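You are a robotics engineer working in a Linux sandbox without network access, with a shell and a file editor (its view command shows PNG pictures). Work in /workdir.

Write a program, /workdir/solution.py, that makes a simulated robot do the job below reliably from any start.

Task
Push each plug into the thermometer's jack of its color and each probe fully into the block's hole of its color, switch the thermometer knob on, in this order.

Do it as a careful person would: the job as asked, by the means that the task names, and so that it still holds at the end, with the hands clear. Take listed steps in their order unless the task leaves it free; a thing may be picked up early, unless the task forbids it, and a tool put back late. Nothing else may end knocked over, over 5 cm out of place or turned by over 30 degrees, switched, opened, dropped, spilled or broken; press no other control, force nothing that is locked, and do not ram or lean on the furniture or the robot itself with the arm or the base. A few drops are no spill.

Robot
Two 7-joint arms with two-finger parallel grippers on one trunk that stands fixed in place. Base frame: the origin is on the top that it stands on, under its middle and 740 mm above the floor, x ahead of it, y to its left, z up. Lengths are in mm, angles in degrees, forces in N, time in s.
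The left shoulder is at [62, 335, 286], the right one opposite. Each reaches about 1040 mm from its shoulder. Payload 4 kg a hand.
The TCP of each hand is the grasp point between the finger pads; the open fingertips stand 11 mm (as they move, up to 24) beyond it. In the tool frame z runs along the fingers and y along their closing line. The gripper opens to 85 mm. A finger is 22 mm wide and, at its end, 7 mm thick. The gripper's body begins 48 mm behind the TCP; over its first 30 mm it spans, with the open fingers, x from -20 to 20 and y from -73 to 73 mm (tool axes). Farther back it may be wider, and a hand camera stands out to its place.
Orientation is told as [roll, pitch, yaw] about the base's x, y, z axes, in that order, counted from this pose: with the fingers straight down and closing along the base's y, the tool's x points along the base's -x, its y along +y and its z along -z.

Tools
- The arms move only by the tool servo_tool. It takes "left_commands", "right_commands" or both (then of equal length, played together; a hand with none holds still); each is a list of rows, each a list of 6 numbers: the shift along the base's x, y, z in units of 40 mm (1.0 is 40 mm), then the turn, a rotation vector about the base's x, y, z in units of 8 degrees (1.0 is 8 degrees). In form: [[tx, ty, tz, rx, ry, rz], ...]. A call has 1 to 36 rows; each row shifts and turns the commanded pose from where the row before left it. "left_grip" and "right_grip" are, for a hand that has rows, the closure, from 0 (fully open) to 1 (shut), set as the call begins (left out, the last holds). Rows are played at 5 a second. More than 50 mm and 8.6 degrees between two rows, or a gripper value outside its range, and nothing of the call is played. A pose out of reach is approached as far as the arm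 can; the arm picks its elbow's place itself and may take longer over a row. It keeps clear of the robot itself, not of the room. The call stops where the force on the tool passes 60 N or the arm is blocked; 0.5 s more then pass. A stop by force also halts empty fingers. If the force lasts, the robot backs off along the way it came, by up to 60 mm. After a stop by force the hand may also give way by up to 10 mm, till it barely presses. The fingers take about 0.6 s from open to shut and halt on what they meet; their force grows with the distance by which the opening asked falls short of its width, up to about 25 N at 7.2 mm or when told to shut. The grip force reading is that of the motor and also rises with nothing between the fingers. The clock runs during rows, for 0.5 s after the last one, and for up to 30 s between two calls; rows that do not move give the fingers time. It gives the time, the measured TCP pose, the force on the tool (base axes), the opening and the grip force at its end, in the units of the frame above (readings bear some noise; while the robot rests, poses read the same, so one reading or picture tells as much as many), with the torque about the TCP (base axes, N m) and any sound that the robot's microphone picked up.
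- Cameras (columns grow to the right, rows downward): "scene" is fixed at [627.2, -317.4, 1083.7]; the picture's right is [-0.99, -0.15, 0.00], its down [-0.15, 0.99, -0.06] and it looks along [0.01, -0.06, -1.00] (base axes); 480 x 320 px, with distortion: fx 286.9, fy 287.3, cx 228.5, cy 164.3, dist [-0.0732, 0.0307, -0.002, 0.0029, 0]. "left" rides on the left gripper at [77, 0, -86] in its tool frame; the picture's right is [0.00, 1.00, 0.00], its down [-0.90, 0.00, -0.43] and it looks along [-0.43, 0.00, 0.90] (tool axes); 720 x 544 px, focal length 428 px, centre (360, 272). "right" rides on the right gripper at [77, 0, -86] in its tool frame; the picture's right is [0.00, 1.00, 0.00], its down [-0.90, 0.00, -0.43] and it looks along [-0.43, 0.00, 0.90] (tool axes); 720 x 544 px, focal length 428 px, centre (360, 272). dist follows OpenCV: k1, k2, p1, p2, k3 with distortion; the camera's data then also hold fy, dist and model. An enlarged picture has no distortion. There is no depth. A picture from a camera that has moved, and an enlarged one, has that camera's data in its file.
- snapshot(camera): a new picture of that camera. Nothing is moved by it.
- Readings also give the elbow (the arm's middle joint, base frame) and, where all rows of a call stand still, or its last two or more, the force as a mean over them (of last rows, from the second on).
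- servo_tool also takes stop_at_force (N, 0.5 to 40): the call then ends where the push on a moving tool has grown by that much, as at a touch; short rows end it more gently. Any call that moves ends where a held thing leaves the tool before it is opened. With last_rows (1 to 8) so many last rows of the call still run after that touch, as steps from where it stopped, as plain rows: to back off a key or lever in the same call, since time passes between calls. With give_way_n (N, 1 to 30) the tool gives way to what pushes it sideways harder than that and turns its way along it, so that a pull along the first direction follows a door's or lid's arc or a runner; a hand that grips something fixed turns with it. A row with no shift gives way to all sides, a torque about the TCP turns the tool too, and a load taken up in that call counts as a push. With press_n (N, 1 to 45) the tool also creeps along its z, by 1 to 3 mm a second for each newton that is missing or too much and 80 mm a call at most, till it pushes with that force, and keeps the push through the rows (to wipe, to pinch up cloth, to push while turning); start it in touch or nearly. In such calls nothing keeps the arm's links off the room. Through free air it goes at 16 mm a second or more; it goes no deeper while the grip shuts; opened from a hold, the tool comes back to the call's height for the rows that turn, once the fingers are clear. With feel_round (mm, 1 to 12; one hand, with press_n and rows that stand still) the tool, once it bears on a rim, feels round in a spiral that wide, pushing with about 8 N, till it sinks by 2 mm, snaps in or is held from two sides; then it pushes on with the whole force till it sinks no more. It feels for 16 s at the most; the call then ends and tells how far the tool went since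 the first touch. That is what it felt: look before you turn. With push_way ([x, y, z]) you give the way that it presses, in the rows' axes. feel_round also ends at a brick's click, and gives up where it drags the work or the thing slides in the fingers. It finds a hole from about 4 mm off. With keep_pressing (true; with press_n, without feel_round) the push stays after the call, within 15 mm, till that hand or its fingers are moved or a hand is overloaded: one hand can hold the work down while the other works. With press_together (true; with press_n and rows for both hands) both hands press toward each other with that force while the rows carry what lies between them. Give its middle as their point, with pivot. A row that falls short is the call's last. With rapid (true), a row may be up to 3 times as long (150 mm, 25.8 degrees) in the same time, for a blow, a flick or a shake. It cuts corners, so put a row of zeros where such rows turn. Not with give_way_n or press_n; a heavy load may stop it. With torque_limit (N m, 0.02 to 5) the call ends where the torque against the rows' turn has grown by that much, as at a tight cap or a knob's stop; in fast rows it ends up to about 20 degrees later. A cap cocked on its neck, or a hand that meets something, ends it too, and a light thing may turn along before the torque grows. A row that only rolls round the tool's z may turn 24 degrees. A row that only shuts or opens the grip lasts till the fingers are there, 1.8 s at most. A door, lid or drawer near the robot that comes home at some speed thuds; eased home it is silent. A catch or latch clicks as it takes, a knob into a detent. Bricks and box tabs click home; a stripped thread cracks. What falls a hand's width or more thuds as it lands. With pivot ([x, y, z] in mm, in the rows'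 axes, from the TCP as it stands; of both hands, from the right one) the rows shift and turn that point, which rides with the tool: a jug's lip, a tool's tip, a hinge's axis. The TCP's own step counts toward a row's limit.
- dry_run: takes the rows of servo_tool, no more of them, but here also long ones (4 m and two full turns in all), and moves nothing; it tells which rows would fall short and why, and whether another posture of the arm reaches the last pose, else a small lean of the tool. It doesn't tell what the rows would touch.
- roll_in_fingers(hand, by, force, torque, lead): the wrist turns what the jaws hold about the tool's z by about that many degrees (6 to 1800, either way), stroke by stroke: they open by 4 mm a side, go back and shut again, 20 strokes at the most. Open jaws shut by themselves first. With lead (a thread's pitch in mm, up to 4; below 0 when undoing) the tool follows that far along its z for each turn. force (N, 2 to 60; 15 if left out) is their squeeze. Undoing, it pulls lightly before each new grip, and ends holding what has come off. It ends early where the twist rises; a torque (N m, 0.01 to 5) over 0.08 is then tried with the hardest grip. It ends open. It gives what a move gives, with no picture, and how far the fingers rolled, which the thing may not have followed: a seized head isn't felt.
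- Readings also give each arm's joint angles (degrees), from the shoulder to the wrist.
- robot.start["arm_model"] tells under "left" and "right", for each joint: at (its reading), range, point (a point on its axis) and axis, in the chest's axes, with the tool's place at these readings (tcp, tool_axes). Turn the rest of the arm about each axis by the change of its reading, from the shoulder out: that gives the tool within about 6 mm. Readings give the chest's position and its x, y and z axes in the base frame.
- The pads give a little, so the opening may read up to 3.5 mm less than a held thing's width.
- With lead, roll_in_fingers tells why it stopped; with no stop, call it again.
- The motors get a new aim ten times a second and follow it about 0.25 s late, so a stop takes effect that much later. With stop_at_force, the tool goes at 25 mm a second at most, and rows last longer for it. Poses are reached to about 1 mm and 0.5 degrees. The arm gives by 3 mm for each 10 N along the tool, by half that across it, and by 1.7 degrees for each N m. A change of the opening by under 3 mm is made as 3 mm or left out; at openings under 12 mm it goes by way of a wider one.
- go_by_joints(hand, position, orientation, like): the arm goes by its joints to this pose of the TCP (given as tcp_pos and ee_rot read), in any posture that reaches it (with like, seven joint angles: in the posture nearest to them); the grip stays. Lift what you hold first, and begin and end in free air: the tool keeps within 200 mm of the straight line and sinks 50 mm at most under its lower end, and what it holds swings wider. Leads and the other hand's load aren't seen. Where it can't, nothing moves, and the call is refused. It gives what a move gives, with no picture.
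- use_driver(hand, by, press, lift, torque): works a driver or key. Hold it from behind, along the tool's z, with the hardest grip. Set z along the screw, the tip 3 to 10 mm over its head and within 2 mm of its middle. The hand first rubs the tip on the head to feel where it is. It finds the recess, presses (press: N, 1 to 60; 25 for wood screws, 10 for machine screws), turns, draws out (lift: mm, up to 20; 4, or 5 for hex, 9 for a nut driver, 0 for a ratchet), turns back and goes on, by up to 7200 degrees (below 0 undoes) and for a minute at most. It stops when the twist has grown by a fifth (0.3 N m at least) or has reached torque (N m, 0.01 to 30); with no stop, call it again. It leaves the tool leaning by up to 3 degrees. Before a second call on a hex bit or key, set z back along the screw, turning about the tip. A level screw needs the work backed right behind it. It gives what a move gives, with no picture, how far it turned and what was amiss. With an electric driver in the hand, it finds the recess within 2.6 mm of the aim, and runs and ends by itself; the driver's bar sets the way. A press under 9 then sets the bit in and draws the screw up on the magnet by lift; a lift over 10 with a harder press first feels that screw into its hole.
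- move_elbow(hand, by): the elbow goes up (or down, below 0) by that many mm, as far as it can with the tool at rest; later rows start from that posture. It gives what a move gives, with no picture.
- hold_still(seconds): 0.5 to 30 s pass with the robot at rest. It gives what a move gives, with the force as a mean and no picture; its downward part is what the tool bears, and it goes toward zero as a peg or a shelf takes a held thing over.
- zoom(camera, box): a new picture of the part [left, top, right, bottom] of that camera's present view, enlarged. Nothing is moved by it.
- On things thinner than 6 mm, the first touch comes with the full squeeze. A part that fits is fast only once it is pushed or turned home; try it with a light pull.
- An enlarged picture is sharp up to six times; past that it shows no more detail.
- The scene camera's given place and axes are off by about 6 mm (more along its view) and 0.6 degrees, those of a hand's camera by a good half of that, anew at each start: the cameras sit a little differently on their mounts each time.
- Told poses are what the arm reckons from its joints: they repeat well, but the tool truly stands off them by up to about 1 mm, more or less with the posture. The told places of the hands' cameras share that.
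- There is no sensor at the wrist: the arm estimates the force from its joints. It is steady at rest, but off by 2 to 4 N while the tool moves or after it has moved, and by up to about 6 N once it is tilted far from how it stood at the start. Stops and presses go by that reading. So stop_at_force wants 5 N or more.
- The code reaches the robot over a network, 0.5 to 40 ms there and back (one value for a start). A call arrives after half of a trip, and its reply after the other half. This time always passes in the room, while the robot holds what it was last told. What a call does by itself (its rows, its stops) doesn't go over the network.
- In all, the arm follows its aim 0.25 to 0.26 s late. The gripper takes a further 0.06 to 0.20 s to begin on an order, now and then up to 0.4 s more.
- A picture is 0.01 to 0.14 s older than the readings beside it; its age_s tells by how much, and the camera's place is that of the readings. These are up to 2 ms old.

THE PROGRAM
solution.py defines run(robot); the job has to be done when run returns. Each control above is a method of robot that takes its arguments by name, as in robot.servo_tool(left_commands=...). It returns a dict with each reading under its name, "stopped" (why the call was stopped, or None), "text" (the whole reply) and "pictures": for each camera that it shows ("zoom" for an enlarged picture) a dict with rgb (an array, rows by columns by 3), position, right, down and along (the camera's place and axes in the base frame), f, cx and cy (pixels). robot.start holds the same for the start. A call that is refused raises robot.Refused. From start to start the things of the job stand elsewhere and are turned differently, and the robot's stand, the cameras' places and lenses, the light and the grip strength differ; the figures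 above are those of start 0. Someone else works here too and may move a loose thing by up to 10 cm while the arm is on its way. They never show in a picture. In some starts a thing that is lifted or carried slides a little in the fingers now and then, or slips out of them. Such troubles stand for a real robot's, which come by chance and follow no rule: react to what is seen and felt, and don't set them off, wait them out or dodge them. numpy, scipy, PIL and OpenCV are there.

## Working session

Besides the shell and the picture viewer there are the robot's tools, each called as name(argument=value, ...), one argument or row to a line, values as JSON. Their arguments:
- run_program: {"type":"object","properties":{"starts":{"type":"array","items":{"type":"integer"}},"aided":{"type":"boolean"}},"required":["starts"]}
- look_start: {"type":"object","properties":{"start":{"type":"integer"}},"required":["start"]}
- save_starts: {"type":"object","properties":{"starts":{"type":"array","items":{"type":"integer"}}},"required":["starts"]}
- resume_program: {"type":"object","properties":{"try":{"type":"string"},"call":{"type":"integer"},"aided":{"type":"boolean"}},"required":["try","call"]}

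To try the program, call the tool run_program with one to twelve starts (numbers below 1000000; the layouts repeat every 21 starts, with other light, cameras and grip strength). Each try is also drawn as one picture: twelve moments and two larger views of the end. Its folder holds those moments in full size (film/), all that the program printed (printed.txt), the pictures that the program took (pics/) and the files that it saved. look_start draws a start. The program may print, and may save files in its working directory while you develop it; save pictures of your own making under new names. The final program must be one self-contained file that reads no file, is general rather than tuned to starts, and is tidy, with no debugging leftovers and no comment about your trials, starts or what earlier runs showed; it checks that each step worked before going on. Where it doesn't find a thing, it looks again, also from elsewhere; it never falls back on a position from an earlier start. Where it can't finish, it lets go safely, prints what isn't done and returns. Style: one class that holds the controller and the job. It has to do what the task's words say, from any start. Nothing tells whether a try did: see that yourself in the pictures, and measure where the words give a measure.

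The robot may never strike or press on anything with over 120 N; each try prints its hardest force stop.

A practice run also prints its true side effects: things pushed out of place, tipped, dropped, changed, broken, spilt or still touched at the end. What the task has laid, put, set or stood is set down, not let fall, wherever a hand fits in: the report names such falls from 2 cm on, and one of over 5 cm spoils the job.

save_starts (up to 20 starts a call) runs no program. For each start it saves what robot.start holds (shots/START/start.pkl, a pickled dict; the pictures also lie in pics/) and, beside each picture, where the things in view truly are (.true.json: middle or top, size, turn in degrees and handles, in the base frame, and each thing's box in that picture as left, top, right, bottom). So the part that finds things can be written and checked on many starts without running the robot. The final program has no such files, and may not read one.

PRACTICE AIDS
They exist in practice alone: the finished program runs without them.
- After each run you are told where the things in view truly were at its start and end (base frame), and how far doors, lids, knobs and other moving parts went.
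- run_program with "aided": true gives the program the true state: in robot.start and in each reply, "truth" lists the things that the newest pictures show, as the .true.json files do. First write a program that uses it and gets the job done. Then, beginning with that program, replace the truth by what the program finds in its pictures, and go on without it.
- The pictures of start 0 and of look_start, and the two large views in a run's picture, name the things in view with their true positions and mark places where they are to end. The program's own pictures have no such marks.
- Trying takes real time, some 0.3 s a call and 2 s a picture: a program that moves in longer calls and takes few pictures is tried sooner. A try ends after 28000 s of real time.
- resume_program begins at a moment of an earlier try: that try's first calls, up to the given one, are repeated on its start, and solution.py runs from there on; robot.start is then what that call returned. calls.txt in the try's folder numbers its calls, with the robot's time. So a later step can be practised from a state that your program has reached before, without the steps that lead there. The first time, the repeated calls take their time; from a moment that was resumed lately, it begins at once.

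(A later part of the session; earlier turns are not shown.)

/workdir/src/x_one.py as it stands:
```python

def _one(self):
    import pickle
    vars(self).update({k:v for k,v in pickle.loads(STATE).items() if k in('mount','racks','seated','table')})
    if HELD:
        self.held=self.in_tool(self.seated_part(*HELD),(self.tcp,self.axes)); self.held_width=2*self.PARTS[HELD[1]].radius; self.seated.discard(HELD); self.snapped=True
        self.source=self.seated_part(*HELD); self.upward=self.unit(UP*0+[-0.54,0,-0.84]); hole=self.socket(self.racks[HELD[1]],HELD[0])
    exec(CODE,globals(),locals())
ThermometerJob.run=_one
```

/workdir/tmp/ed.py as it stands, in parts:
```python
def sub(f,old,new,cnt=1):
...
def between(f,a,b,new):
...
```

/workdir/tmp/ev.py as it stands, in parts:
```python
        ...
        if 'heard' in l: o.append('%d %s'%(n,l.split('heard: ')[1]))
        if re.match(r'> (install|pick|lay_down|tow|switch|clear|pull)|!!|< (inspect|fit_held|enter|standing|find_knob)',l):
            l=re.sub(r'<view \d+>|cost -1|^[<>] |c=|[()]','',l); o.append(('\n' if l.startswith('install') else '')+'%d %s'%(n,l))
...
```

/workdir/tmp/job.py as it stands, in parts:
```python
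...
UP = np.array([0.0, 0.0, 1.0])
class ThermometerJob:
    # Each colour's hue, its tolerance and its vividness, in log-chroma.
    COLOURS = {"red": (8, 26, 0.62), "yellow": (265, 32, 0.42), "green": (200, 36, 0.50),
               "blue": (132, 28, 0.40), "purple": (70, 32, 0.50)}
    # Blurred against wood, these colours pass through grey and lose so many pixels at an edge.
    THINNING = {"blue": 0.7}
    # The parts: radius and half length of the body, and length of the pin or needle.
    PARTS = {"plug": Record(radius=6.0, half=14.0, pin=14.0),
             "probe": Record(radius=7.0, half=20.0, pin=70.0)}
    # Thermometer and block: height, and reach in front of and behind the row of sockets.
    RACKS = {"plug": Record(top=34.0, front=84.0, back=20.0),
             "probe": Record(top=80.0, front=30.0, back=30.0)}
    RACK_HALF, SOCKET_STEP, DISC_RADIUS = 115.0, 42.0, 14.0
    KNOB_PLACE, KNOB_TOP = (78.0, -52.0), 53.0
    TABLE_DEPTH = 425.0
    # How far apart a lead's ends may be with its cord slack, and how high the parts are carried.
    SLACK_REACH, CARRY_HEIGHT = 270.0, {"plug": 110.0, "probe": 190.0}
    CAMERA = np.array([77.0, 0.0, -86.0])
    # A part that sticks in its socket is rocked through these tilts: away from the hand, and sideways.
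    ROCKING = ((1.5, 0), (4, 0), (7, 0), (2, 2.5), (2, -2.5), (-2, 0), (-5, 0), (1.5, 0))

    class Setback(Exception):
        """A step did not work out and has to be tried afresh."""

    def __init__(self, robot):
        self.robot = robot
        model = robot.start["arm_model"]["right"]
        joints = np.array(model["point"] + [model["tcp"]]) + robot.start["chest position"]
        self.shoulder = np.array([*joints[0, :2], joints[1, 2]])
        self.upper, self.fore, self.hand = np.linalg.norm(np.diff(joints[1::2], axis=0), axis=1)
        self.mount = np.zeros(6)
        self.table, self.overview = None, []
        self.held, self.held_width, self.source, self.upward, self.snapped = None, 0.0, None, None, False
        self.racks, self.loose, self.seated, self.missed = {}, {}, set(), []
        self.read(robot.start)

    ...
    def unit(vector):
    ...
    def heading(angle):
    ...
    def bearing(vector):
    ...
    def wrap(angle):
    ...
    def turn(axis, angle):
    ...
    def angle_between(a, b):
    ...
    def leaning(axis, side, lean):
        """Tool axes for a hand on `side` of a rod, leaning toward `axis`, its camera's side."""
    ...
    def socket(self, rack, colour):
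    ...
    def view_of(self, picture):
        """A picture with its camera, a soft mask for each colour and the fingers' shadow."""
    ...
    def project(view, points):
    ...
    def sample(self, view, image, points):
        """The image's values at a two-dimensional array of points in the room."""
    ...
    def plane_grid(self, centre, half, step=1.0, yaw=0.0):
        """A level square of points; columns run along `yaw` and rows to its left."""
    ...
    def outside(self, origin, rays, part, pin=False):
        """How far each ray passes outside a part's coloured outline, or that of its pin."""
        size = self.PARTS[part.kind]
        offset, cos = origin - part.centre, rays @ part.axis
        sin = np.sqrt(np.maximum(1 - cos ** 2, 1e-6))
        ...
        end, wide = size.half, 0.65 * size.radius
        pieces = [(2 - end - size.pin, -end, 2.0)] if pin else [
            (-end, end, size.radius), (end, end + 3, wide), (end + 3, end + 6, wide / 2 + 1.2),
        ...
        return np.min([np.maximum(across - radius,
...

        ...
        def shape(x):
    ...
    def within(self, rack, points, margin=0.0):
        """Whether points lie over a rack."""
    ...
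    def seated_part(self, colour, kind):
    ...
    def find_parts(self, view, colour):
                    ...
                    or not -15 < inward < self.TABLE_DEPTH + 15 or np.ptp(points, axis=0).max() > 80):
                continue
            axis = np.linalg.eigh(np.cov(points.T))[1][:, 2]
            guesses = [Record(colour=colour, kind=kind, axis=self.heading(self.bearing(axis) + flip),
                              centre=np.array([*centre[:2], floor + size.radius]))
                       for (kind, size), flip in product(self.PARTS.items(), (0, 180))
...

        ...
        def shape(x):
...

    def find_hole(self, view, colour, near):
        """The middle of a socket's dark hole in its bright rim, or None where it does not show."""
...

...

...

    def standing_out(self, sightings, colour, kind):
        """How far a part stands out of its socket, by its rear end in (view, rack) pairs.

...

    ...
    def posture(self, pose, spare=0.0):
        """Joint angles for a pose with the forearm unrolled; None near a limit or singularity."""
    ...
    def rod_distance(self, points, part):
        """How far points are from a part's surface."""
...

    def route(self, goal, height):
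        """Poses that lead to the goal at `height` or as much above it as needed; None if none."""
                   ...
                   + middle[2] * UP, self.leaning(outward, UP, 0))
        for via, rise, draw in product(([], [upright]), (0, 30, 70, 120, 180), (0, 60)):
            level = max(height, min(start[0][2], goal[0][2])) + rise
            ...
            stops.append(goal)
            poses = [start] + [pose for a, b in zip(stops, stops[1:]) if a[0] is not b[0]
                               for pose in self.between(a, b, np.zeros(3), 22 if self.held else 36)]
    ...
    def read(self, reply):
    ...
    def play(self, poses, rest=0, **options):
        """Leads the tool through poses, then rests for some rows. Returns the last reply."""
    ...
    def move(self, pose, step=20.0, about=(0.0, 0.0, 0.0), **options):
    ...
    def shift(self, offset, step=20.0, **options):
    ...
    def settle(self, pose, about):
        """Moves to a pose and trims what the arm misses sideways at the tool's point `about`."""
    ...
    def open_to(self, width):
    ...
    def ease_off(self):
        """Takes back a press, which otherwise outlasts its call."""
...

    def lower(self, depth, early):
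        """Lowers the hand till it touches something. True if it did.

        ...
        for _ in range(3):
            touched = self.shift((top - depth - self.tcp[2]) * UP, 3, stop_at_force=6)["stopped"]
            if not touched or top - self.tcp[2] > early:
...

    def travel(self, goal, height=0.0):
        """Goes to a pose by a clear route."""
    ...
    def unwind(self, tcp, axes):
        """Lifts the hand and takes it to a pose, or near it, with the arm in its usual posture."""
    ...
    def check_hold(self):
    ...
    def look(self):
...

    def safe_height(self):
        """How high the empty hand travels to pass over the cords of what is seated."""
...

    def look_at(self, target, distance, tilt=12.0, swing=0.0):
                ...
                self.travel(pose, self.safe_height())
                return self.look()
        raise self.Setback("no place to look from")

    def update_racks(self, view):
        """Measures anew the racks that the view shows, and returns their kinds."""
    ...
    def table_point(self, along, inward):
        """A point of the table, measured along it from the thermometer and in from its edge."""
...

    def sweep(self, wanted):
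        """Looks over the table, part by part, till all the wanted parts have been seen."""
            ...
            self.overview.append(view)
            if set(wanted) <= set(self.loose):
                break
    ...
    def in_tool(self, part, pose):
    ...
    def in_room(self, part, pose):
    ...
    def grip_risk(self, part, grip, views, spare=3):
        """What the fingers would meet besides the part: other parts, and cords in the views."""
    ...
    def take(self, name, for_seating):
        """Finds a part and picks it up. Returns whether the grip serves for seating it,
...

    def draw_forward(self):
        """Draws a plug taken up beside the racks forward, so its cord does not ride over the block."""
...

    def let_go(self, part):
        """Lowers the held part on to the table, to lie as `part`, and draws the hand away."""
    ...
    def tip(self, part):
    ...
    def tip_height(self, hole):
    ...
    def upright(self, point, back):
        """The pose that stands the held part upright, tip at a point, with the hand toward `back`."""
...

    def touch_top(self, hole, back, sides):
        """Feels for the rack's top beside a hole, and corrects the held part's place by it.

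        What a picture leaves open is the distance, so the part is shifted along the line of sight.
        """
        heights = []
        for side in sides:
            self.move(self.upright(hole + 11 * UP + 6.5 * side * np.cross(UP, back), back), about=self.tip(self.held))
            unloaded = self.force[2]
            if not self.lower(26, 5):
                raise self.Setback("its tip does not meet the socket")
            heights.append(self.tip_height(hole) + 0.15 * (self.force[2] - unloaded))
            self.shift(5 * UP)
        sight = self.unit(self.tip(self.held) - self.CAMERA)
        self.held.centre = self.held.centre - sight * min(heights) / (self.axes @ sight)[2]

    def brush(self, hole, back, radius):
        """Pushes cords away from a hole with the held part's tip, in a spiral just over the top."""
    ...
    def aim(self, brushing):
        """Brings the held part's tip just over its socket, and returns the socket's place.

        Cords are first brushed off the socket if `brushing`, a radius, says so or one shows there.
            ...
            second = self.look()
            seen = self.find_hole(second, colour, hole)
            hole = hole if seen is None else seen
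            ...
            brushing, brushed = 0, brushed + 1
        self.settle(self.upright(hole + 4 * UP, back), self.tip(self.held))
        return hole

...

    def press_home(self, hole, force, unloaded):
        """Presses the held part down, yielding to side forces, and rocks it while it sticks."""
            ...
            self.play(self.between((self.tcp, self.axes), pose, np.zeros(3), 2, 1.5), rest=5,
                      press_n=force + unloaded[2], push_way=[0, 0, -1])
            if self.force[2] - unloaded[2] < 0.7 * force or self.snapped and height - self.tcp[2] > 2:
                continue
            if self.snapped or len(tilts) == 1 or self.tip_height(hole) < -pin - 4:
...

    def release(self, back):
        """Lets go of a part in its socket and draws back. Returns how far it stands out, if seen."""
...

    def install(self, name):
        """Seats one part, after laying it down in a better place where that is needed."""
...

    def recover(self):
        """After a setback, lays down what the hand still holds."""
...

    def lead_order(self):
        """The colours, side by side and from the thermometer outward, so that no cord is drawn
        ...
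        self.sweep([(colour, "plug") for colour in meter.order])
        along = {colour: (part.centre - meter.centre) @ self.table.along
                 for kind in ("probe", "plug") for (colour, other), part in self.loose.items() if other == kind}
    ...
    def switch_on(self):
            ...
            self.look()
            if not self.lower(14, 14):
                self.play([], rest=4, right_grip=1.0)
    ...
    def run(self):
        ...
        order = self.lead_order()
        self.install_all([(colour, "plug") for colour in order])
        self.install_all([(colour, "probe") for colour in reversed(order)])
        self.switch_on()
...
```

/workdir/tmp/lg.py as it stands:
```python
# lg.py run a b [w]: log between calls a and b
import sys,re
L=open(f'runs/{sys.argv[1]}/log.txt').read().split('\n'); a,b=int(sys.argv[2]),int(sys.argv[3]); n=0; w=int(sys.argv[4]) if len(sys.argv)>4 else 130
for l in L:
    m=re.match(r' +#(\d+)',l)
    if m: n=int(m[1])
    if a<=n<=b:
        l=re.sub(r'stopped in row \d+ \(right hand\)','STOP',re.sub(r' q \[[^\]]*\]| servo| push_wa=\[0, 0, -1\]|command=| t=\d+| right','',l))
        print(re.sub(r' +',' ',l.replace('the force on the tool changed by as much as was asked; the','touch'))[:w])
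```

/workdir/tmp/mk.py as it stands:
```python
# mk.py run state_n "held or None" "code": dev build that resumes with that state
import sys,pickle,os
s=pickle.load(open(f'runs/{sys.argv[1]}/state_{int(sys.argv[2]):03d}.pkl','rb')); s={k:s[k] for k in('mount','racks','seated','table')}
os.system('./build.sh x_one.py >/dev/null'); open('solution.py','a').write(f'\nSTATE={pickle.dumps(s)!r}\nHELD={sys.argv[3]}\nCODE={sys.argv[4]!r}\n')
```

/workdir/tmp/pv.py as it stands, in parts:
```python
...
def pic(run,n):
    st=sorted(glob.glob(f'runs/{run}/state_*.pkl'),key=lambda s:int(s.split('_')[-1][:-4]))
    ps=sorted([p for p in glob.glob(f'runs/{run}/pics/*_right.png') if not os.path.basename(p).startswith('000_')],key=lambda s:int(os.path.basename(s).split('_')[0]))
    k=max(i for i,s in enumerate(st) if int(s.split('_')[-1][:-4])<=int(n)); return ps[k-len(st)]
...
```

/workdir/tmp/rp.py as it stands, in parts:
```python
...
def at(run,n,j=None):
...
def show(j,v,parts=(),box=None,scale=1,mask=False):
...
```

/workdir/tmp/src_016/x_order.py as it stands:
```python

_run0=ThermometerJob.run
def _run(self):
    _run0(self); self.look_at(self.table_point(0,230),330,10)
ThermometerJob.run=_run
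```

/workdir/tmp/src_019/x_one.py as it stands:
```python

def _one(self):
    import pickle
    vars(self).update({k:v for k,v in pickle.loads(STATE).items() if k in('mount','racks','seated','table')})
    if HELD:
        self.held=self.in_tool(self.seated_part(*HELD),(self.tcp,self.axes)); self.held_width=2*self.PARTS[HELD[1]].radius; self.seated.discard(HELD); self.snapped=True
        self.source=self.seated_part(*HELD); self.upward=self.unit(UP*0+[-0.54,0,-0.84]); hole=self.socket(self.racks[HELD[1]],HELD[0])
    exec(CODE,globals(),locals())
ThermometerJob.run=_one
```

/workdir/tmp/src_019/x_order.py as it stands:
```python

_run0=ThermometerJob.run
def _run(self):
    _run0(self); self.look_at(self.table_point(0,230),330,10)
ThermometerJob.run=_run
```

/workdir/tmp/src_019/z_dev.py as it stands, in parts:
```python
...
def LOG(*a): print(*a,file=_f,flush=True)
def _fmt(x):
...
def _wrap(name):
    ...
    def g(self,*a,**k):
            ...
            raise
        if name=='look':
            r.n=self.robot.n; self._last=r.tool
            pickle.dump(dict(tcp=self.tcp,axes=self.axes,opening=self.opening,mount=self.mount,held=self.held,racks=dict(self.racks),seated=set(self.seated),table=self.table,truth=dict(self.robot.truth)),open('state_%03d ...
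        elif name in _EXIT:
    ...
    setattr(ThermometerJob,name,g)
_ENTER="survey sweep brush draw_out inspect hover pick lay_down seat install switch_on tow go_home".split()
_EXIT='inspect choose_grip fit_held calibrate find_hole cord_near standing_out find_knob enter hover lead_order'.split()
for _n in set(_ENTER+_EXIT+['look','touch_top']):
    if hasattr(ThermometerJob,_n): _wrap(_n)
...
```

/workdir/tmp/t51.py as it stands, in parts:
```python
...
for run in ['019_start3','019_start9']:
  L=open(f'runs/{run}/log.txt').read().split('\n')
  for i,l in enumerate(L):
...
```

View /workdir/tmp/a.png

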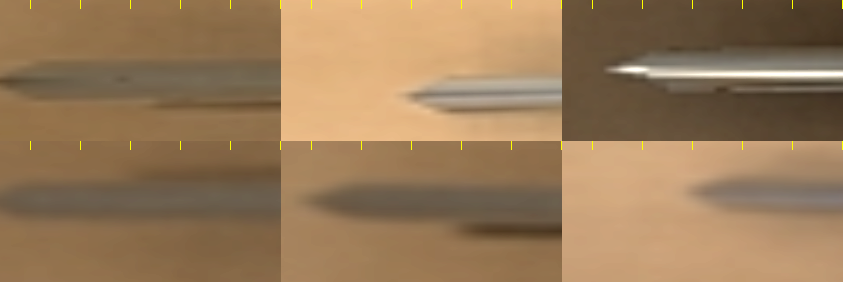

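```bash
cd /workdir && cat > tmp/e30.py <<'E'
from ed import *
sub(C,"pieces = [(2 - end - size.pin, -end, 2.0)] if pin else [","pieces = [(self.POINT - end - size.pin, -end, 2.0), (1.2 - end - size.pin, -end, 0.5)] if pin else [")
sub(H,"    # Thermometer and block:","    # Length of the cone in which a needle ends.\n    POINT = 5.0\n    # Thermometer and block:")
between(C,"    def find_hole","    def standing_out",'''    def find_hole(self, view, colour, near, reach):
        """The middle of a socket's dark hole in its bright rim, or None where it does not show."""
        step = 0.2
        grid = self.plane_grid(near, reach + 6, step)
        radius = np.hypot(*np.mgrid[-30:31, -30:31]) * step

        def mean(image, zone):
            return cv2.filter2D(self.sample(view, image, grid), -1, (zone / zone.sum()).astype(np.float32))[30:-30, 30:-30]

        contrast = mean(view.shade, (radius > 2.3) & (radius < 2.9)) - mean(view.shade, radius < 1.8)
        disc = mean(view.masks[colour], radius > 4) * mean(1 - view.masks[colour], radius < 2.8)
        y, x = np.unravel_index((contrast + disc).argmax(), disc.shape)
        return grid[y + 30, x + 30] if contrast[y, x] > 0.3 and disc[y, x] > 0.3 else None

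    def find_point(self, view, part):
        """How far a needle's point, seen against its disc, is off its expected place; None if unseen."""
        sight = self.unit(self.tip(part) - view.origin)
        onward = self.unit(sight * (sight @ part.axis) - part.axis)
        ways = np.stack([onward, np.cross(sight, onward)])
        arc = np.radians(np.arange(-90, 91, 10))
        spokes = np.c_[np.cos(arc), np.sin(arc)] @ ways
        steps = np.mgrid[-8:8.1:0.2, -2.4:2.5:0.2].reshape(2, -1).T @ ways
        centres = (self.tip(part) + self.POINT * part.axis + steps)[:, None]
        scores = np.mean([(self.sample(view, view.masks[part.colour], centres + (2 + gap) * spokes)
                           - self.sample(view, view.masks[part.colour], centres + (2 - gap) * spokes)).mean(1)
                          for gap in (0.3, 0.7)], 0)
        step = steps[scores.argmax()]
        return step - sight * step[2] / sight[2] if scores.max() > 0.5 else None

''')
# routes
between(D,"        for via, rise, draw in product","            poses = [start] + [pose for a, b",'''        for ease, via, rise, draw in product((0, 0.4, 0.8), ([], [upright]), (0, 30, 70, 120, 180), (0, 60)):
            level = max(height, min(start[0][2], goal[0][2])) + rise
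            stops = [start] + [self.raised(pose, level, draw, ease) for pose in [start] + via + [goal]] + [goal]
''')
sub(D,"    def route(self, goal, height):",'''    def raised(self, pose, level, draw, ease):
        """A pose lifted to `level`, drawn toward the shoulder and eased toward an unbent wrist."""
        tcp, axes = pose
        lift, outward = max(level - tcp[2], 0), self.unit((tcp - self.shoulder) * (1, 1, 0))
        easy = self.unit(outward / 2 - UP)
        tilt = self.turn(self.unit(np.cross(axes[:, 2], easy)),
                         ease * min(lift / 80, 1) * self.angle_between(axes[:, 2], easy))
        return tcp + lift * UP - outward * min(draw, lift / 2), tilt @ axes

    def route(self, goal, height):''')
sub(D,'''                    continue
            self.unwind(self.tcp''','''                    continue
            elif self.held:
                break
            self.unwind(self.tcp''')
sub(D,"def lower(self, depth, early):","def lower(self, depth, early, step=3.0):")
sub(D,"* UP, 3, stop_at_force=6)","* UP, step, stop_at_force=6)")
sub(D,'''    def safe_height(self):''','''    def look_closely(self, view, point):
        """An enlarged picture of a point of the tool frame, which an ordinary view helps to aim."""
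        x, y = self.project(view, view.tool[0] + view.tool[1] @ point).round().astype(int).tolist()
        y = min(y, view.shade.shape[0] - 45)
        return self.view_of(self.robot.zoom(camera="right", box=[x - 60, y - 45, x + 60, y + 45])["pictures"]["zoom"])

    def safe_height(self):''')
sub(D,"def sweep(self, wanted):","def sweep(self, wanted, looks=1):")
sub(D,"if set(wanted) <= set(self.loose):","if set(wanted) <= set(self.loose) and len(self.overview) >= looks:")
sub(I,"self.table, self.overview = None, []","self.table, self.span, self.overview = None, None, []")

between(J,"    def draw_forward","    def let_go",'''    def lying(self, point, axis):
        """The held part as it would lie on the table at a point."""
        return Record(colour=self.held.colour, kind=self.held.kind, axis=axis,
                      centre=point * (1, 1, 0) + self.PARTS[self.held.kind].radius * UP)

    def spots_in_front(self):
        """Places before the thermometer for an end of a loose lead, each with its cost."""
        source = self.source.centre + 60 * self.source.axis
        cord = self.bearing(source - self.table_point(0, 60))
        for along, inward, yaw in product(range(-200, 181, 20), range(50, 111, 10), range(-15, 196, 15)):
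            part = self.lying(self.table_point(along, inward), self.heading(self.table.yaw + yaw))
            yield (0.5 * abs(self.wrap(self.table.yaw + yaw - cord)) + 0.12 * np.linalg.norm(part.centre - source)
                   + max(0, 50 - np.linalg.norm(part.centre - self.source.centre))), part

    def spots_around(self):
        """Places for a plugged lead's probe from which its cord runs straight to its plug and
        passes in front of the empty jacks, each with its cost."""
        meter = self.racks["plug"]
        jack = self.socket(meter, self.held.colour)
        empty = [self.socket(meter, colour) - jack for colour in meter.order if (colour, "plug") not in self.seated]
        waiting = [part.centre - meter.centre for part in self.loose.values() if (part.colour, "plug") not in self.seated]
        for direction, distance, skew in product(range(-195, 16, 5), range(290, 149, -20), (0, -25, 25, -50, 50)):
            way = self.heading(meter.yaw + direction)
            part = self.lying(jack + distance * way, self.turn(UP, skew) @ -way)
            along = (part.centre - self.table.front) @ self.table.along
            if self.span[0] < along < self.span[1] and not any(
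                    other @ way > 0 and np.linalg.norm(other) * -np.sin(np.radians(direction)) < 18 for other in empty):
                yield 0.3 * (290 - distance) + 0.5 * abs(skew) + 8 * sum(other @ way > 0 for other in waiting), part

    def raise_cord(self, axes):
        """Holds a probe high over its plug, so that its cord comes off whatever it lies on."""
        jack = self.socket(self.racks["plug"], self.held.colour) + 40 * UP
        toward = self.unit((self.shoulder - jack) * (1, 1, 0))
        for slant, turned in product(np.radians((12, 25, 40)), (axes, self.axes)):
            end = jack + self.SLACK_REACH * (np.cos(slant) * UP + np.sin(slant) * toward)
            pose = end - turned @ (self.held.centre + 30 * self.held.axis), turned
            if self.posture(pose, 10) is not None and self.route(pose, self.CARRY_HEIGHT["probe"]):
                return self.travel(pose, self.CARRY_HEIGHT["probe"])

    def lay_down(self):
        """Lays the held part on a free spot of the table, where it can be gripped for seating."""
        size, height = self.PARTS[self.held.kind], self.CARRY_HEIGHT[self.held.kind]
        plugged = (self.held.colour, "plug") in self.seated
        spots = [(400, 0, self.source)]
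        for cost, part in self.spots_around() if plugged else self.spots_in_front():
            line = part.centre + np.outer(np.linspace(-size.half - size.pin, size.half + 35, 12), part.axis)
            inward = (line - self.table.front) @ self.table.inward
            edge = min(inward.min() + size.pin / 3, inward[int(size.pin / 14):].min())
            if edge > 25 and not any(self.within(rack, line, 22).any() for rack in self.racks.values()):
                crowd = sum(max(0, 35 - self.rod_distance(line, other).min()) for other in self.loose.values())
                spots.append((cost + 2 * crowd + max(0, 55 - edge), len(spots), part))
        best = None
        for cost, _, part in sorted(spots):
            if best and cost >= best[0]:
                break
            laying = self.laying(part)
            risks = [self.grip_risk(part, laying, self.overview)]
            if risks[0] is None:
                continue
            for angle in (-20, 0, 20):
                turned = Record(**{**vars(part), "axis": self.turn(UP, angle) @ part.axis})
                grip = self.grip(turned, 28, 0, 6)
                risk = self.grip_risk(turned, grip, self.overview)
                risks.append(500 if risk is None else risk + 6 * max(0, 12 - grip.room))
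            cost, above = cost + np.mean(risks), (laying.pose[0] + 30 * UP, laying.pose[1])
            if (best is None or cost < best[0]) and self.route(above, height):
                best = cost, part, above
        if best is None:
            raise self.Setback("there is no free spot to lay it down")
        _, part, above = best
        if plugged:
            self.raise_cord(above[1])
        self.travel(above, height)
        self.let_go(part)

''')
between(J,"    def touch_top","    def brush",'''    def touch_top(self, hole, back, sides):
        """Feels for the rack's top beside a hole, and corrects the held part's place by it.

        What a picture leaves open is the distance, so the part is shifted along the line of sight.
        """
        heights = []
        for side in sides:
            self.move(self.upright(hole + 11 * UP + 6.5 * side * np.cross(UP, back), back), about=self.tip(self.held))
            unloaded = self.force[2]
            if not self.lower(26, 5, self.FEELING_STEP[self.held.kind]):
                raise self.Setback("its tip does not meet the socket")
            heights.append(self.tip_height(hole) + 0.15 * (self.force[2] - unloaded))
            self.shift(5 * UP)
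        sight = self.unit(self.tip(self.held) - self.CAMERA)
        self.held.centre = self.held.centre - sight * min(heights) / (self.axes @ sight)[2]

''')
sub(H,"    CAMERA = ","    # How far a row lowers a tip that feels its way; a probe tilts in the pads if it lands hard.\n    FEELING_STEP = {\"plug\": 3.0, \"probe\": 1.2}\n    CAMERA = ")
sub(J,'''"""Brings the held part's tip just over its socket, and returns the socket's place.
''','''"""Brings the held part's tip over its socket. Returns the socket, the hand's side and a view.
''')
sub(J,"seen = self.find_hole(second, colour, hole)","seen = self.find_hole(second, colour, hole, 7 if kind == \"plug\" else 3)")
between(J,"        self.settle(self.upright(hole + 4 * UP, back), self.tip(self.held))\n        return hole","    def press_home",'''        return hole, back, second

    def sight_point(self, hole, back, view):
        """Checks a held probe's point against its hole, close up, and corrects its tilt in the pads."""
        self.settle(self.upright(hole + 3.5 * UP - 5.8 * np.cross(UP, back), back), self.tip(self.held))
        view = self.look_closely(view, self.tip(self.held))
        part = self.in_room(self.held, view.tool)
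        step, seen = self.find_point(view, part), self.find_hole(view, part.colour, hole, 2.4)
        if step is not None:
            part.axis = self.unit(part.centre - self.tip(part) - step - (0 if seen is None else hole - seen))
            self.held = self.in_tool(part, view.tool)

    def enter(self, hole, back, view):
        """Lowers the held part's tip into the hole. True if it went in."""
        kind = self.held.kind
        inside = -3.5 if kind == "plug" else -6.5
        for _ in range(3):
            if kind == "probe":
                self.sight_point(hole, back, view)
            self.settle(self.upright(hole + 4 * UP, back), self.tip(self.held))
            height = self.tip_height(hole)
            if not self.lower(height + 9, height - 3, self.FEELING_STEP[kind]) or self.tip_height(hole) < inside:
                return True
            if kind == "plug":
                rim = self.tcp[2]
                self.play([], rest=3, press_n=10, feel_round=4, push_way=[0, 0, -1])
                self.check_hold()
                return self.tip_height(hole) < inside and rim - self.tcp[2] > 2.5
            self.shift((3.5 - self.tip_height(hole)) * UP)
        return False

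''')
sub(J,'''                      press_n=force + unloaded[2], push_way=[0, 0, -1])
''','''                      press_n=force + unloaded[2], push_way=[0, 0, -1])
            self.check_hold()
''')
between(J,"    def release","    def install(self",'''    def measure(self, colour, kind, back):
        """How far a part stands out of its socket, seen from here and from its side; None if unseen."""
        sightings = [self.look()]
        self.update_racks(sightings[0])
        sightings = [(sightings[0], self.racks[kind])]
        end = self.seated_part(colour, kind).centre + self.PARTS[kind].half * UP
        poses = [(end + 38 * UP + distance * back, self.leaning(UP, back, lean))
                 for lean, distance in product((16, 24, 32), (120, 90))]
        self.move(next((pose for pose in poses if self.posture(pose, 6) is not None), (self.tcp, self.axes)), rest=1)
        view = self.look()
        self.update_racks(view)
        return self.standing_out(sightings + [(view, self.racks[kind])], colour, kind)

    def push_on_end(self, colour, kind, back, out, force):
        """Presses on a part's rear end with the fingertips on either side of its cord.

        Unlike a grip, this leaves the part free to line up with its socket.
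        """
        size, corner = self.PARTS[kind], np.array([-11.0, 0.0, 24.0])
        above = self.socket(self.racks[kind], colour) + (2 * size.half + out + 5) * UP - 5 * back
        poses = [(above - axes @ corner, axes) for axes in (self.leaning(UP, back, lean) for lean in (10, 18, 26))]
        tcp, axes = next((pose for pose in poses if self.posture(pose, 6) is not None), poses[-1])
        self.open_to(1.3 * size.radius + 1.4)
        self.move((tcp + 40 * back, axes))
        self.settle((tcp, axes), corner)
        if self.lower(13, 2):
            self.play([], rest=12, press_n=force, push_way=[0, 0, -1])
            self.ease_off()
        self.shift(4 * UP)
        self.open_to(2 * size.radius + 13)
        self.shift(-45 * self.axes[:, 2] + 10 * UP)

    def finish(self, hole, back):
        """Lets go of the part in its socket, checks that it is home and presses on it if not.

        Returns True with the hand clear, or False with the part in the hand, to be drawn out.
        """
        held, axes, (colour, kind) = self.held, self.axes, (self.held.colour, self.held.kind)
        home = self.tcp - (self.tip_height(hole) + self.PARTS[kind].pin) * UP
        self.held = None
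        self.seated.add((colour, kind))
        self.open_to(self.held_width + 13)
        self.shift(10 * UP)
        self.shift(-45 * self.axes[:, 2])
        for force in (20, 30, None):
            out = self.measure(colour, kind, back)
            if out is None and not self.snapped:
                self.seated.remove((colour, kind))
                raise self.Setback("it did not stay in its socket")
            if (self.snapped or force != 20) and (out is None or out < self.PARTS[kind].proud):
                return True
            if force:
                self.push_on_end(colour, kind, back, out, force)
        # A plug that has snapped in holds harder than the thermometer weighs.
        if self.snapped and kind == "plug":
            print(f"The {colour} plug has snapped in but may stand {out} mm proud.")
            return True
        self.move((home + (out + 10) * UP - 45 * axes[:, 2], axes))
        self.settle((home + out * UP, axes), np.zeros(3))
        self.play([], rest=4, right_grip=1.0)
        self.held = held
        self.seated.remove((colour, kind))
        return False

    def draw_out(self, hole, unloaded):
        """Lifts the held part out of its socket, and rocks it free where the rack comes along."""
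        self.ease_off()
        ahead = self.unit(self.axes[:, 2] * (1, 1, 0))
        for tilt in (2 * ahead, -4 * ahead, 2 * ahead + 2 * np.cross(UP, ahead), -4 * np.cross(UP, ahead), None):
            while self.tip_height(hole) < 25:
                low = self.tcp[2]
                self.shift((10 if self.tip_height(hole) < 0 else 28 - self.tip_height(hole)) * UP, 4, give_way_n=4)
                self.check_hold()
                if self.force[2] < unloaded[2] - 5.5 or self.tcp[2] < low + 1:
                    break
            else:
                return
            self.shift((low - self.tcp[2]) * UP, 3, stop_at_force=20)
            if tilt is not None:
                spin = Rotation.from_rotvec(tilt, degrees=True).as_matrix()
                self.move((hole + spin @ (self.tcp - hole), spin @ self.axes))
        self.held = None
        self.open_to(self.held_width + 13)
        self.shift(-45 * self.axes[:, 2] + 10 * UP)
        raise self.Setback("it sticks in its socket")

    def seat(self):
        """Stands the held part over its socket, pushes it home and lets go of it."""
        colour, kind = self.held.colour, self.held.kind
        for brushing in (0, 0, 12, 12) if kind == "plug" else (0, 16, 22, 28, 20, 28):
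            hole, back, view = self.aim(brushing)
            self.snapped, unloaded = False, self.force
            if self.enter(hole, back, view):
                self.press_home(hole, 16, unloaded)
                out = 0 if self.snapped else self.standing_out([(self.look(), self.racks[kind])], colour, kind)
                if out is not None and out < min(self.PARTS[kind].pin - 4, 20) and self.finish(hole, back):
                    return
            self.draw_out(hole, unloaded)
        raise self.Setback("it does not go home")

''')
sub(H,'''    # The parts: radius and half length of the body, and length of the pin or needle.
    PARTS = {"plug": Record(radius=6.0, half=14.0, pin=14.0),
             "probe": Record(radius=7.0, half=20.0, pin=70.0)}''','''    # The parts: radius and half length of the body, length of the pin or needle, and how far
    # one that is home may seem to stand proud in a picture.
    PARTS = {"plug": Record(radius=6.0, half=14.0, pin=14.0, proud=3.6),
             "probe": Record(radius=7.0, half=20.0, pin=70.0, proud=1.6)}''')
between(J,"    def recover","    def lead_order",'''    def park(self, name):
        """Lays a plugged lead's probe so that its cord is out of the way of the leads to come.

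        A cord that ran behind another jack would end up linked with that lead.
        """
        self.open_to(85)
        self.sweep([name], 2)
        if self.take(name, False) is not None:
            self.lay_down()

    def recover(self):
        """After a setback, lays down what the hand still holds."""
        if self.held and self.opening > 0.6 * self.held_width:
            try:
                self.lay_down()
            except self.Setback:
                self.lower(self.tcp[2], 5)
                self.open_to(45)
                self.shift(-30 * self.axes[:, 2] + 45 * UP)
        self.held = None

    def attempt(self, step, name):
        """Runs a step on a part, a second time after a setback."""
        for _ in range(2):
            try:
                return step(name)
            except self.Setback as trouble:
                print(f"The {name[0]} {name[1]}: {trouble}.")
                self.recover()

    def install_all(self, kind, colours):
        """Seats the parts of a kind in turn. One that fails waits till the others are done."""
        names = {(colour, kind) for colour in colours}
        for colour in 3 * colours:
            if (colour, kind) not in self.seated:
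                self.attempt(self.install, (colour, kind))
                if kind == "plug" and (colour, kind) in self.seated and names - self.seated:
                    self.attempt(self.park, (colour, "probe"))
        if names - self.seated:
            raise self.Setback(f"not every {kind} could be seated")

''')
sub(J,'''        along = {colour: (part.centre - meter.centre)''','''        known = [(thing.centre - self.table.front) @ self.table.along for thing in [*self.loose.values(), meter]]
        self.span = min(*known, known[-1] - 200) - 30, max(*known, known[-1] + 200) + 30
        along = {colour: (part.centre - meter.centre)''')
sub(J,'''        self.install_all([(colour, "plug") for colour in order])
        self.install_all([(colour, "probe") for colour in reversed(order)])''','''        self.install_all("plug", order)
        self.install_all("probe", order[::-1])''')
sub(J,"            self.look()\n            if not self.lower(14, 14)","            if not self.lower(14, 14)")
sub(Z,"survey sweep brush","survey park let_go push_on_end sweep brush")
sub(Z,"'inspect choose_grip","'inspect find_point choose_grip")
sub(Z,"if name=='look':","if name in('look','look_closely'):")
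sub(Z,"['look','touch_top']","['look','look_closely','touch_top']")
sub(Z,"r.n=self.robot.n; self._last=r.tool","r.n=self.robot.n; self._last=r.tool; LOG('  held',_fmt(self.held and self.in_room(self.held,r.tool))) if name!='look' else 0")
sub(Z,"table=self.table,","table=self.table,span=self.span,loose=dict(self.loose),")
sub('tmp/pv.py',"glob.glob(f'runs/{run}/pics/*_right.png')","glob.glob(f'runs/{run}/pics/*_right.png')+glob.glob(f'runs/{run}/pics/*_zoom.png')")
sub('tmp/ev.py',"install|pick","install|park|let_go|push_on|brush|pick")
sub('tmp/ev.py',"fit_held|enter","fit_held|find_point|enter")
sub('tmp/mk.py',"'seated','table')","'seated','table','span') if k in s")
sub('src/x_one.py',"'seated','table')","'seated','table','span')")
E
python3 tmp/e30.py && ./build.sh x_order.py && cat > tmp/t52.py <<'E'
from rp import *
# find_point on the zooms of the scan
import json
j,f=at('019_start9',380); 
E
ls runs/022_start9/pics | head -4; cat runs/022_start9/pics/$(ls runs/022_start9/pics | head -1) | head -c 600
```

```text
1534 ../solution.py
437_zoom.json
437_zoom.png
442_zoom.json
442_zoom.png
{"position": [642.2, -288.4, 290.6], "right": [0.6686, -0.7436, -0.0077], "down": [-0.6343, -0.5648, -0.5279], "along": [0.3881, 0.3578, -0.8493], "f": 3853.0, "cx": 360.0, "cy": -970.0, "age_s": 0.106}
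```

run_program(
  starts=[3,7,9,2],
  aided=true,
)

```text
start 3: the program ran to its end; ended at 1008 s after 558 calls; force stops 0; side effects: none; picture: runs/023_start3/film.png
truly, at the start (base frame, mm): red lead middle [879.0, -479.0, 2.0]; red plug middle [804.0, -581.0, 6.0], turned -46.0 degrees; red probe middle [749.0, -573.0, 7.0], turned -46.0 degrees; yellow lead middle [870.0, -369.0, 2.0]; yellow plug middle [816.0, -483.0, 6.0], turned -35.0 degrees; yellow probe middle [762.0, -487.0, 7.0], turned -35.0 degrees; green lead middle [524.0, -114.0, 2.0]; green plug middle [445.0, -213.0, 6.0], turned -48.0 degrees; green probe middle [391.0, -204.0, 7.0], turned -48.0 degrees; blue lead middle [1026.0, -483.0, 4.0]; blue plug middle [966.0, -586.0, 6.0], turned -72.0 degrees; blue probe middle [920.0, -556.0, 7.0], turned -72.0 degrees; purple lead middle [577.0, -154.0, 2.0]; purple plug middle [512.0, -262.0, 6.0], turned -41.0 degrees; purple probe middle [457.0, -260.0, 7.0], turned -41.0 degrees; thermometer knob middle [641.0, -459.0, 43.0], turned to 0.0 degrees (shut 0.0, open 90.0)
truly, at the end (base frame, mm): red lead middle [697.0, -277.0, 112.0]; red plug middle [582.0, -301.0, 46.0], turned -43.0 degrees; red probe middle [666.0, -229.0, 70.0], turned -94.0 degrees; yellow lead middle [636.0, -230.0, 99.0]; yellow plug middle [608.0, -334.0, 46.0], turned -68.0 degrees; yellow probe middle [694.0, -260.0, 70.0], turned 124.0 degrees; green lead middle [647.0, -271.0, 96.0]; green plug middle [633.0, -367.0, 46.0], turned -47.0 degrees; green probe middle [722.0, -292.0, 70.0], turned -93.0 degrees; blue lead middle [706.0, -389.0, 84.0]; blue plug middle [659.0, -401.0, 46.0], turned -68.0 degrees; blue probe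 middle [750.0, -323.0, 70.0], turned -19.0 degrees; purple lead middle [676.0, -359.0, 93.0]; purple plug middle [684.0, -434.0, 46.0], turned -45.0 degrees; purple probe middle [778.0, -354.0, 70.0], turned -39.0 degrees; thermometer knob middle [640.0, -461.0, 43.0], turned to 90.0 degrees (shut 0.0, open 90.0)
truly, parts that move: thermometer knob turns from 0 (shut) to 90 (open) degrees: 0 at the start, 0 to 90 on the way, 90 at the end
real 1023 s

start 7: the program ran to its end; ended at 1207 s after 719 calls; force stops 0; side effects: none; picture: runs/023_start7/film.png
truly, at the start (base frame, mm): red lead middle [890.0, -477.0, 2.0]; red plug middle [813.0, -578.0, 6.0], turned -47.0 degrees; red probe middle [758.0, -569.0, 7.0], turned -47.0 degrees; yellow lead middle [881.0, -359.0, 2.0]; yellow plug middle [809.0, -457.0, 6.0], turned -48.0 degrees; yellow probe middle [756.0, -448.0, 7.0], turned -48.0 degrees; green lead middle [538.0, -36.0, 2.0]; green plug middle [505.0, -158.0, 6.0], turned -25.0 degrees; green probe middle [452.0, -171.0, 7.0], turned -25.0 degrees; blue lead middle [916.0, -542.0, 2.0]; blue plug middle [854.0, -652.0, 6.0], turned -39.0 degrees; blue probe middle [799.0, -651.0, 7.0], turned -39.0 degrees; purple lead middle [573.0, -157.0, 2.0]; purple plug middle [508.0, -266.0, 6.0], turned -40.0 degrees; purple probe middle [454.0, -265.0, 7.0], turned -40.0 degrees; thermometer knob middle [653.0, -453.0, 43.0], turned to 0.0 degrees (shut 0.0, open 90.0)
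truly, at the end (base frame, mm): red lead middle [663.0, -302.0, 108.0]; red plug middle [566.0, -305.0, 49.0], turned -54.0 degrees; red probe middle [631.0, -226.0, 70.0], turned -61.0 degrees; yellow lead middle [659.0, -285.0, 99.0]; yellow plug middle [597.0, -333.0, 46.0], turned -53.0 degrees; yellow probe middle [662.0, -255.0, 70.0], turned -102.0 degrees; green lead middle [631.0, -262.0, 104.0]; green plug middle [629.0, -362.0, 46.0], turned -45.0 degrees; green probe middle [693.0, -283.0, 70.0], turned -72.0 degrees; blue lead middle [730.0, -298.0, 81.0]; blue plug middle [660.0, -389.0, 46.0], turned -32.0 degrees; blue probe middle [724.0, -312.0, 73.0], turned -71.0 degrees; purple lead middle [670.0, -340.0, 94.0]; purple plug middle [691.0, -418.0, 46.0], turned -37.0 degrees; purple probe middle [755.0, -340.0, 70.0], turned -16.0 degrees; thermometer knob middle [652.0, -452.0, 43.0], turned to 89.9 degrees (shut 0.0, open 90.0)
truly, parts that move: thermometer knob turns from 0 (shut) to 90 (open) degrees: 0 at the start, 0 to 90 on the way, 89.9 at the end
real 1446 s

start 9: the program ran to its end; ended at 1093 s after 627 calls; force stops 0; side effects: none; picture: runs/023_start9/film.png
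truly, at the start (base frame, mm): red lead middle [946.0, -433.0, 3.0]; red plug middle [865.0, -526.0, 6.0], turned -47.0 degrees; red probe middle [810.0, -517.0, 7.0], turned -47.0 degrees; yellow lead middle [784.0, -444.0, 2.0]; yellow plug middle [717.0, -547.0, 6.0], turned -34.0 degrees; yellow probe middle [663.0, -551.0, 7.0], turned -34.0 degrees; green lead middle [484.0, -100.0, 2.0]; green plug middle [433.0, -216.0, 6.0], turned -33.0 degrees; green probe middle [378.0, -220.0, 7.0], turned -33.0 degrees; blue lead middle [916.0, -499.0, 2.0]; blue plug middle [914.0, -625.0, 6.0], turned -11.0 degrees; blue probe middle [865.0, -651.0, 7.0], turned -11.0 degrees; purple lead middle [538.0, -193.0, 2.0]; purple plug middle [477.0, -304.0, 6.0], turned -38.0 degrees; purple probe middle [423.0, -305.0, 7.0], turned -38.0 degrees; thermometer knob middle [663.0, -442.0, 43.0], turned to 0.0 degrees (shut 0.0, open 90.0)
truly, at the end (base frame, mm): red lead middle [679.0, -293.0, 120.0]; red plug middle [563.0, -305.0, 48.0], turned -27.0 degrees; red probe middle [651.0, -224.0, 70.0], turned -93.0 degrees; yellow lead middle [690.0, -262.0, 97.0]; yellow plug middle [597.0, -331.0, 46.0], turned -46.0 degrees; yellow probe middle [680.0, -255.0, 70.0], turned -57.0 degrees; green lead middle [645.0, -255.0, 108.0]; green plug middle [630.0, -356.0, 46.0], turned -33.0 degrees; green probe middle [708.0, -286.0, 70.0], turned -93.0 degrees; blue lead middle [737.0, -315.0, 98.0]; blue plug middle [664.0, -381.0, 46.0], turned -23.0 degrees; blue probe middle [736.0, -317.0, 70.0], turned -59.0 degrees; purple lead middle [685.0, -325.0, 98.0]; purple plug middle [697.0, -407.0, 46.0], turned -42.0 degrees; purple probe middle [765.0, -348.0, 70.0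], turned -36.0 degrees; thermometer knob middle [661.0, -445.0, 43.0], turned to 90.0 degrees (shut 0.0, open 90.0)
truly, parts that move: thermometer knob turns from 0 (shut) to 90 (open) degrees: 0 at the start, 0 to 90 on the way, 90 at the end
The green probe: the hand does not get where it is sent.
real 1172 s

start 2: the program ran to its end; ended at 1088 s after 619 calls; force stops 0; side effects: none; picture: runs/023_start2/film.png
truly, at the start (base frame, mm): red lead middle [869.0, -426.0, 3.0]; red plug middle [835.0, -551.0, 6.0], turned -27.0 degrees; red probe middle [782.0, -558.0, 7.0], turned -31.0 degrees; yellow lead middle [825.0, -437.0, 3.0]; yellow plug middle [739.0, -530.0, 6.0], turned -42.0 degrees; yellow probe middle [686.0, -516.0, 7.0], turned -49.0 degrees; green lead middle [530.0, -63.0, 2.0]; green plug middle [483.0, -181.0, 6.0], turned -31.0 degrees; green probe middle [429.0, -188.0, 7.0], turned -31.0 degrees; blue lead middle [944.0, -547.0, 2.0]; blue plug middle [881.0, -656.0, 6.0], turned -40.0 degrees; blue probe middle [825.0, -654.0, 7.0], turned -40.0 degrees; purple lead middle [561.0, -220.0, 2.0]; purple plug middle [474.0, -316.0, 6.0], turned -63.0 degrees; purple probe middle [425.0, -294.0, 7.0], turned -63.0 degrees; thermometer knob middle [663.0, -445.0, 43.0], turned to 0.0 degrees (shut 0.0, open 90.0)
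truly, at the end (base frame, mm): red lead middle [617.0, -300.0, 81.0]; red plug middle [589.0, -291.0, 46.0], turned -30.0 degrees; red probe middle [640.0, -219.0, 70.0], turned -132.0 degrees; yellow lead middle [646.0, -289.0, 96.0]; yellow plug middle [619.0, -320.0, 46.0], turned -54.0 degrees; yellow probe middle [667.0, -251.0, 70.0], turned 90.0 degrees; green lead middle [633.0, -270.0, 89.0]; green plug middle [649.0, -350.0, 46.0], turned -51.0 degrees; green probe middle [694.0, -283.0, 70.0], turned -76.0 degrees; blue lead middle [743.0, -305.0, 81.0]; blue plug middle [680.0, -379.0, 46.0], turned -33.0 degrees; blue probe middle [721.0, -316.0, 70.0], turned -27.0 degrees; purple lead middle [681.0, -317.0, 106.0]; purple plug middle [710.0, -408.0, 46.0], turned -48.0 degrees; purple probe middle [747.0, -348.0, 70.0], turned -42.0 degrees; thermometer knob middle [669.0, -441.0, 43.0], turned to 90.0 degrees (shut 0.0, open 90.0)
truly, parts that move: thermometer knob turns from 0 (shut) to 90 (open) degrees: 0 at the start, 0 to 90 on the way, 90 at the end
real 1251 s
```

```bash
cd /workdir && cat > tmp/ev2.py <<'E'
# ev2.py run...: terse per-step events
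import sys,re
for run in sys.argv[1:]:
  L=open(f'runs/{run}/log.txt').read().split('\n'); n=0; o=[run]
  for l in L:
    m=re.match(r' +#(\d+)',l)
    if m: n=int(m[1])
    l=re.sub(r' +',' ',l)
    if 'heard' in l: o.append(l.split('heard: ')[1])
    if m:=re.match(r'> (install|park) \(\((\w+),(\w+)',l): o.append('\n%d %s %s%s'%(n,m[2],m[3],' park' if m[1]=='park' else ''))
    if m:=re.match(r'> let_go \(<\w+ \w+ c=\[ ?(\d+)\S* +(\d+).*hd=(\S+)',l): o.append('%d lay(%s,%s,%s)'%(n,*m.groups()))
    if m:=re.match(r'> (brush|draw_out|push_on|seat|tow|switch|flop)',l): o.append('%d %s'%(n,m[1]))
    if m:=re.match(r'< standing_out (\S+)',l): o.append('out=%s'%m[1].replace('.00','').replace('.50','.5'))
    if m:=re.match(r'< find_point (.*)',l): o.append('pt=%s'%(','.join(m[1].strip('[]').split()[:2])))
    if l.startswith('< enter False') or l.startswith('!!'): o.append('%d %s'%(n,l))
    if 'feel_ro' in l: o.append('feel')
  print(' '.join(o))
E
python3 tmp/ev2.py 023_start3 023_start7 023_start9 023_start2
```

```text
023_start3 
21 purple plug 34 seat snap out=1 
57 purple probe park 74 lay(545,60,26) 
77 green plug 90 seat snap out=1 
114 green probe park 132 lay(461,67,26) 
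135 yellow plug 149 lay(744,49,-0) 162 seat snap out=0 
184 yellow probe park 201 lay(418,70,26) 
204 red plug 218 lay(762,49,-0) 234 seat snap out=1.5 
256 red probe park 273 lay(398,260,-18) 
276 blue plug 292 lay(761,49,-0) 306 seat snap out=1.5 
329 blue probe 344 seat pt=-0.4,0. snap out=-0.5 
367 red probe 380 seat pt=-0.6,-0.8 snap out=0 
406 yellow probe 420 seat pt=-0.4,-1.4 out=1.5 out=1.5 451 push_on snap out=-1.5 
464 green probe 479 seat pt=-0.4,-1.5 snap out=-0.5 
502 purple probe 516 seat pt=0.2,0.4 snap out=0 539 switch
023_start7 
15 purple plug 28 seat snap out=1.5 
51 purple probe park 69 lay(548,73,26) 
72 green plug 86 seat snap out=1.5 
108 green probe park 125 lay(449,69,26) 
128 yellow plug 142 lay(768,49,45) 155 seat snap out=1 
178 yellow probe park 195 lay(496,114,1) 
198 red plug 212 lay(767,59,-0) 225 seat 235 brush 247 brush out=0 out=2.5 274 push_on snap out=2.5 
286 red probe park 303 lay(405,270,-18) 
306 blue plug 322 lay(767,59,-0) 335 seat snap out=1 
357 blue probe 372 seat pt=-0.1,-0.6 snap out=3 395 push_on out=1.5 
407 red probe 420 seat pt=-0.1,-2.1 snap out=0 
443 yellow probe 457 seat pt=0.3,-1. out=1.5 out=3.5 487 push_on snap out=0 
500 green probe 514 seat pt=0.,-0.8 out=1.5 out=2.5 543 push_on snap out=3 555 push_on out=3 571 draw_out pop 590 brush 603 brush pt=0.,-1.7 out=1 out=4 636 push_on snap out=3 648 push_on out=0 
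660 purple probe 674 seat pt=0.,-0.8 snap out=0 699 switch
023_start9 
21 purple plug 35 seat snap out=2 
57 purple probe park 74 lay(562,51,10) 
77 green plug 91 seat snap out=1 
113 green probe park 148 !! lay_down the hand does not get where it is sent 168 !! lay_down the hand does not get where it is sent 
173 green probe park 193 lay(511,66,10) 
196 yellow plug 209 seat snap out=1.5 
231 yellow probe park 248 lay(920,74,155) 
251 red plug 267 lay(759,59,30) 280 seat 290 brush 302 brush snap out=3.5 
329 red probe park 349 lay(387,228,-9) 
352 blue plug 369 lay(679,58,0) 385 seat 395 brush 407 brush feel snap out=2 
429 blue probe 444 seat pt=-0.2,-0.8 snap out=-0.5 
467 red probe 480 seat pt=-0.,-0.4 snap out=0 
503 yellow probe 516 seat pt=-0.4,-0.8 snap out=-0.5 
537 green probe 550 seat pt=-0.,-0.8 snap out=1 
572 purple probe 585 seat pt=0.1,-1.4 snap out=0.5 608 switch
023_start2 
15 purple plug 30 lay(702,60,135) 44 seat feel out=14.5 64 draw_out feel snap out=0.5 
93 purple probe park 112 lay(565,59,9) 
115 green plug 129 seat snap out=1 
151 green probe park 169 lay(515,79,9) 
172 yellow plug 187 lay(764,70,45) 200 seat snap out=1.5 
220 yellow probe park 238 lay(913,57,149) 
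241 red plug 257 seat snap out=1 
280 red probe park 300 lay(398,142,15) 
303 blue plug 319 lay(703,60,-0) 336 seat snap out=0 
358 blue probe 373 seat pt=0.3,-0.7 snap out=0 
398 red probe 411 seat pt=-0.6,0. snap out=-1 
438 yellow probe 451 seat 461 brush pt=-0.1,-2.1 snap out=0.5 
489 green probe 502 seat 512 brush 524 brush pt=0.5,-5.3 pt=-1.9,1. pt=1.3,2.8 snap out=1 
562 purple probe 576 seat pt=-0.6,-0.2 snap out=0.5 600 switch
```

```bash
cd /workdir && python3 tmp/lg.py 023_start7 225 285 110 | grep -E "snapshot|^<|^>|heard|truth" | tr '\n' '|' | cut -c1-1500; python3 tmp/pv.py 023_start7 0.55 4 227 229 240 252 273 285 394 406
```

```text
> seat ()| #227 snapshot| #229 snapshot|< find_hole [623.6 202.1 34. ]|< fit_held <red plug c=[623.6 205.7 85.6] hd=-107 sl=89 m=5.51>| truth [623. 205.8 84. ] hd 76.0 tilt 1 err [ 0.7 0. -0.4]|< cord_near True|> brush ([623.6 202.1 34. ],[-0.1 -1. 0. ],12)| #241 snapshot|< find_hole [623.5 202. 34. ]|< fit_held <red plug c=[623.6 206.5 85. ] hd=92 sl=90 m=5.57>| truth [622.3 206.5 84. ] hd 77.0 tilt 2 err [ 1.4 0.1 -1. ]|< cord_near True|> brush ([623.5 202. 34. ],[-0.1 -1. 0. ],12)| #253 snapshot|< find_hole [623.5 202. 34. ]|< fit_held <red plug c=[624.5 206.4 85. ] hd=72 sl=90 m=5.40>| truth [623.7 206.5 84. ] hd 77.0 tilt 2 err [ 0.8 -0.1 -1. ]|< enter True| #268 snapshot|< standing_out 0.00| #272 snapshot| #274 snapshot|< standing_out 2.50|> push_on_end (red,plug,[-0.1 -1. 0. ],2.50,20)| #279 12 press_n=20 [619.8 188.1 78.3] F [-3.5 -2.2 17.4] w 11.0 heard: snap| #284 snapshot|
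```

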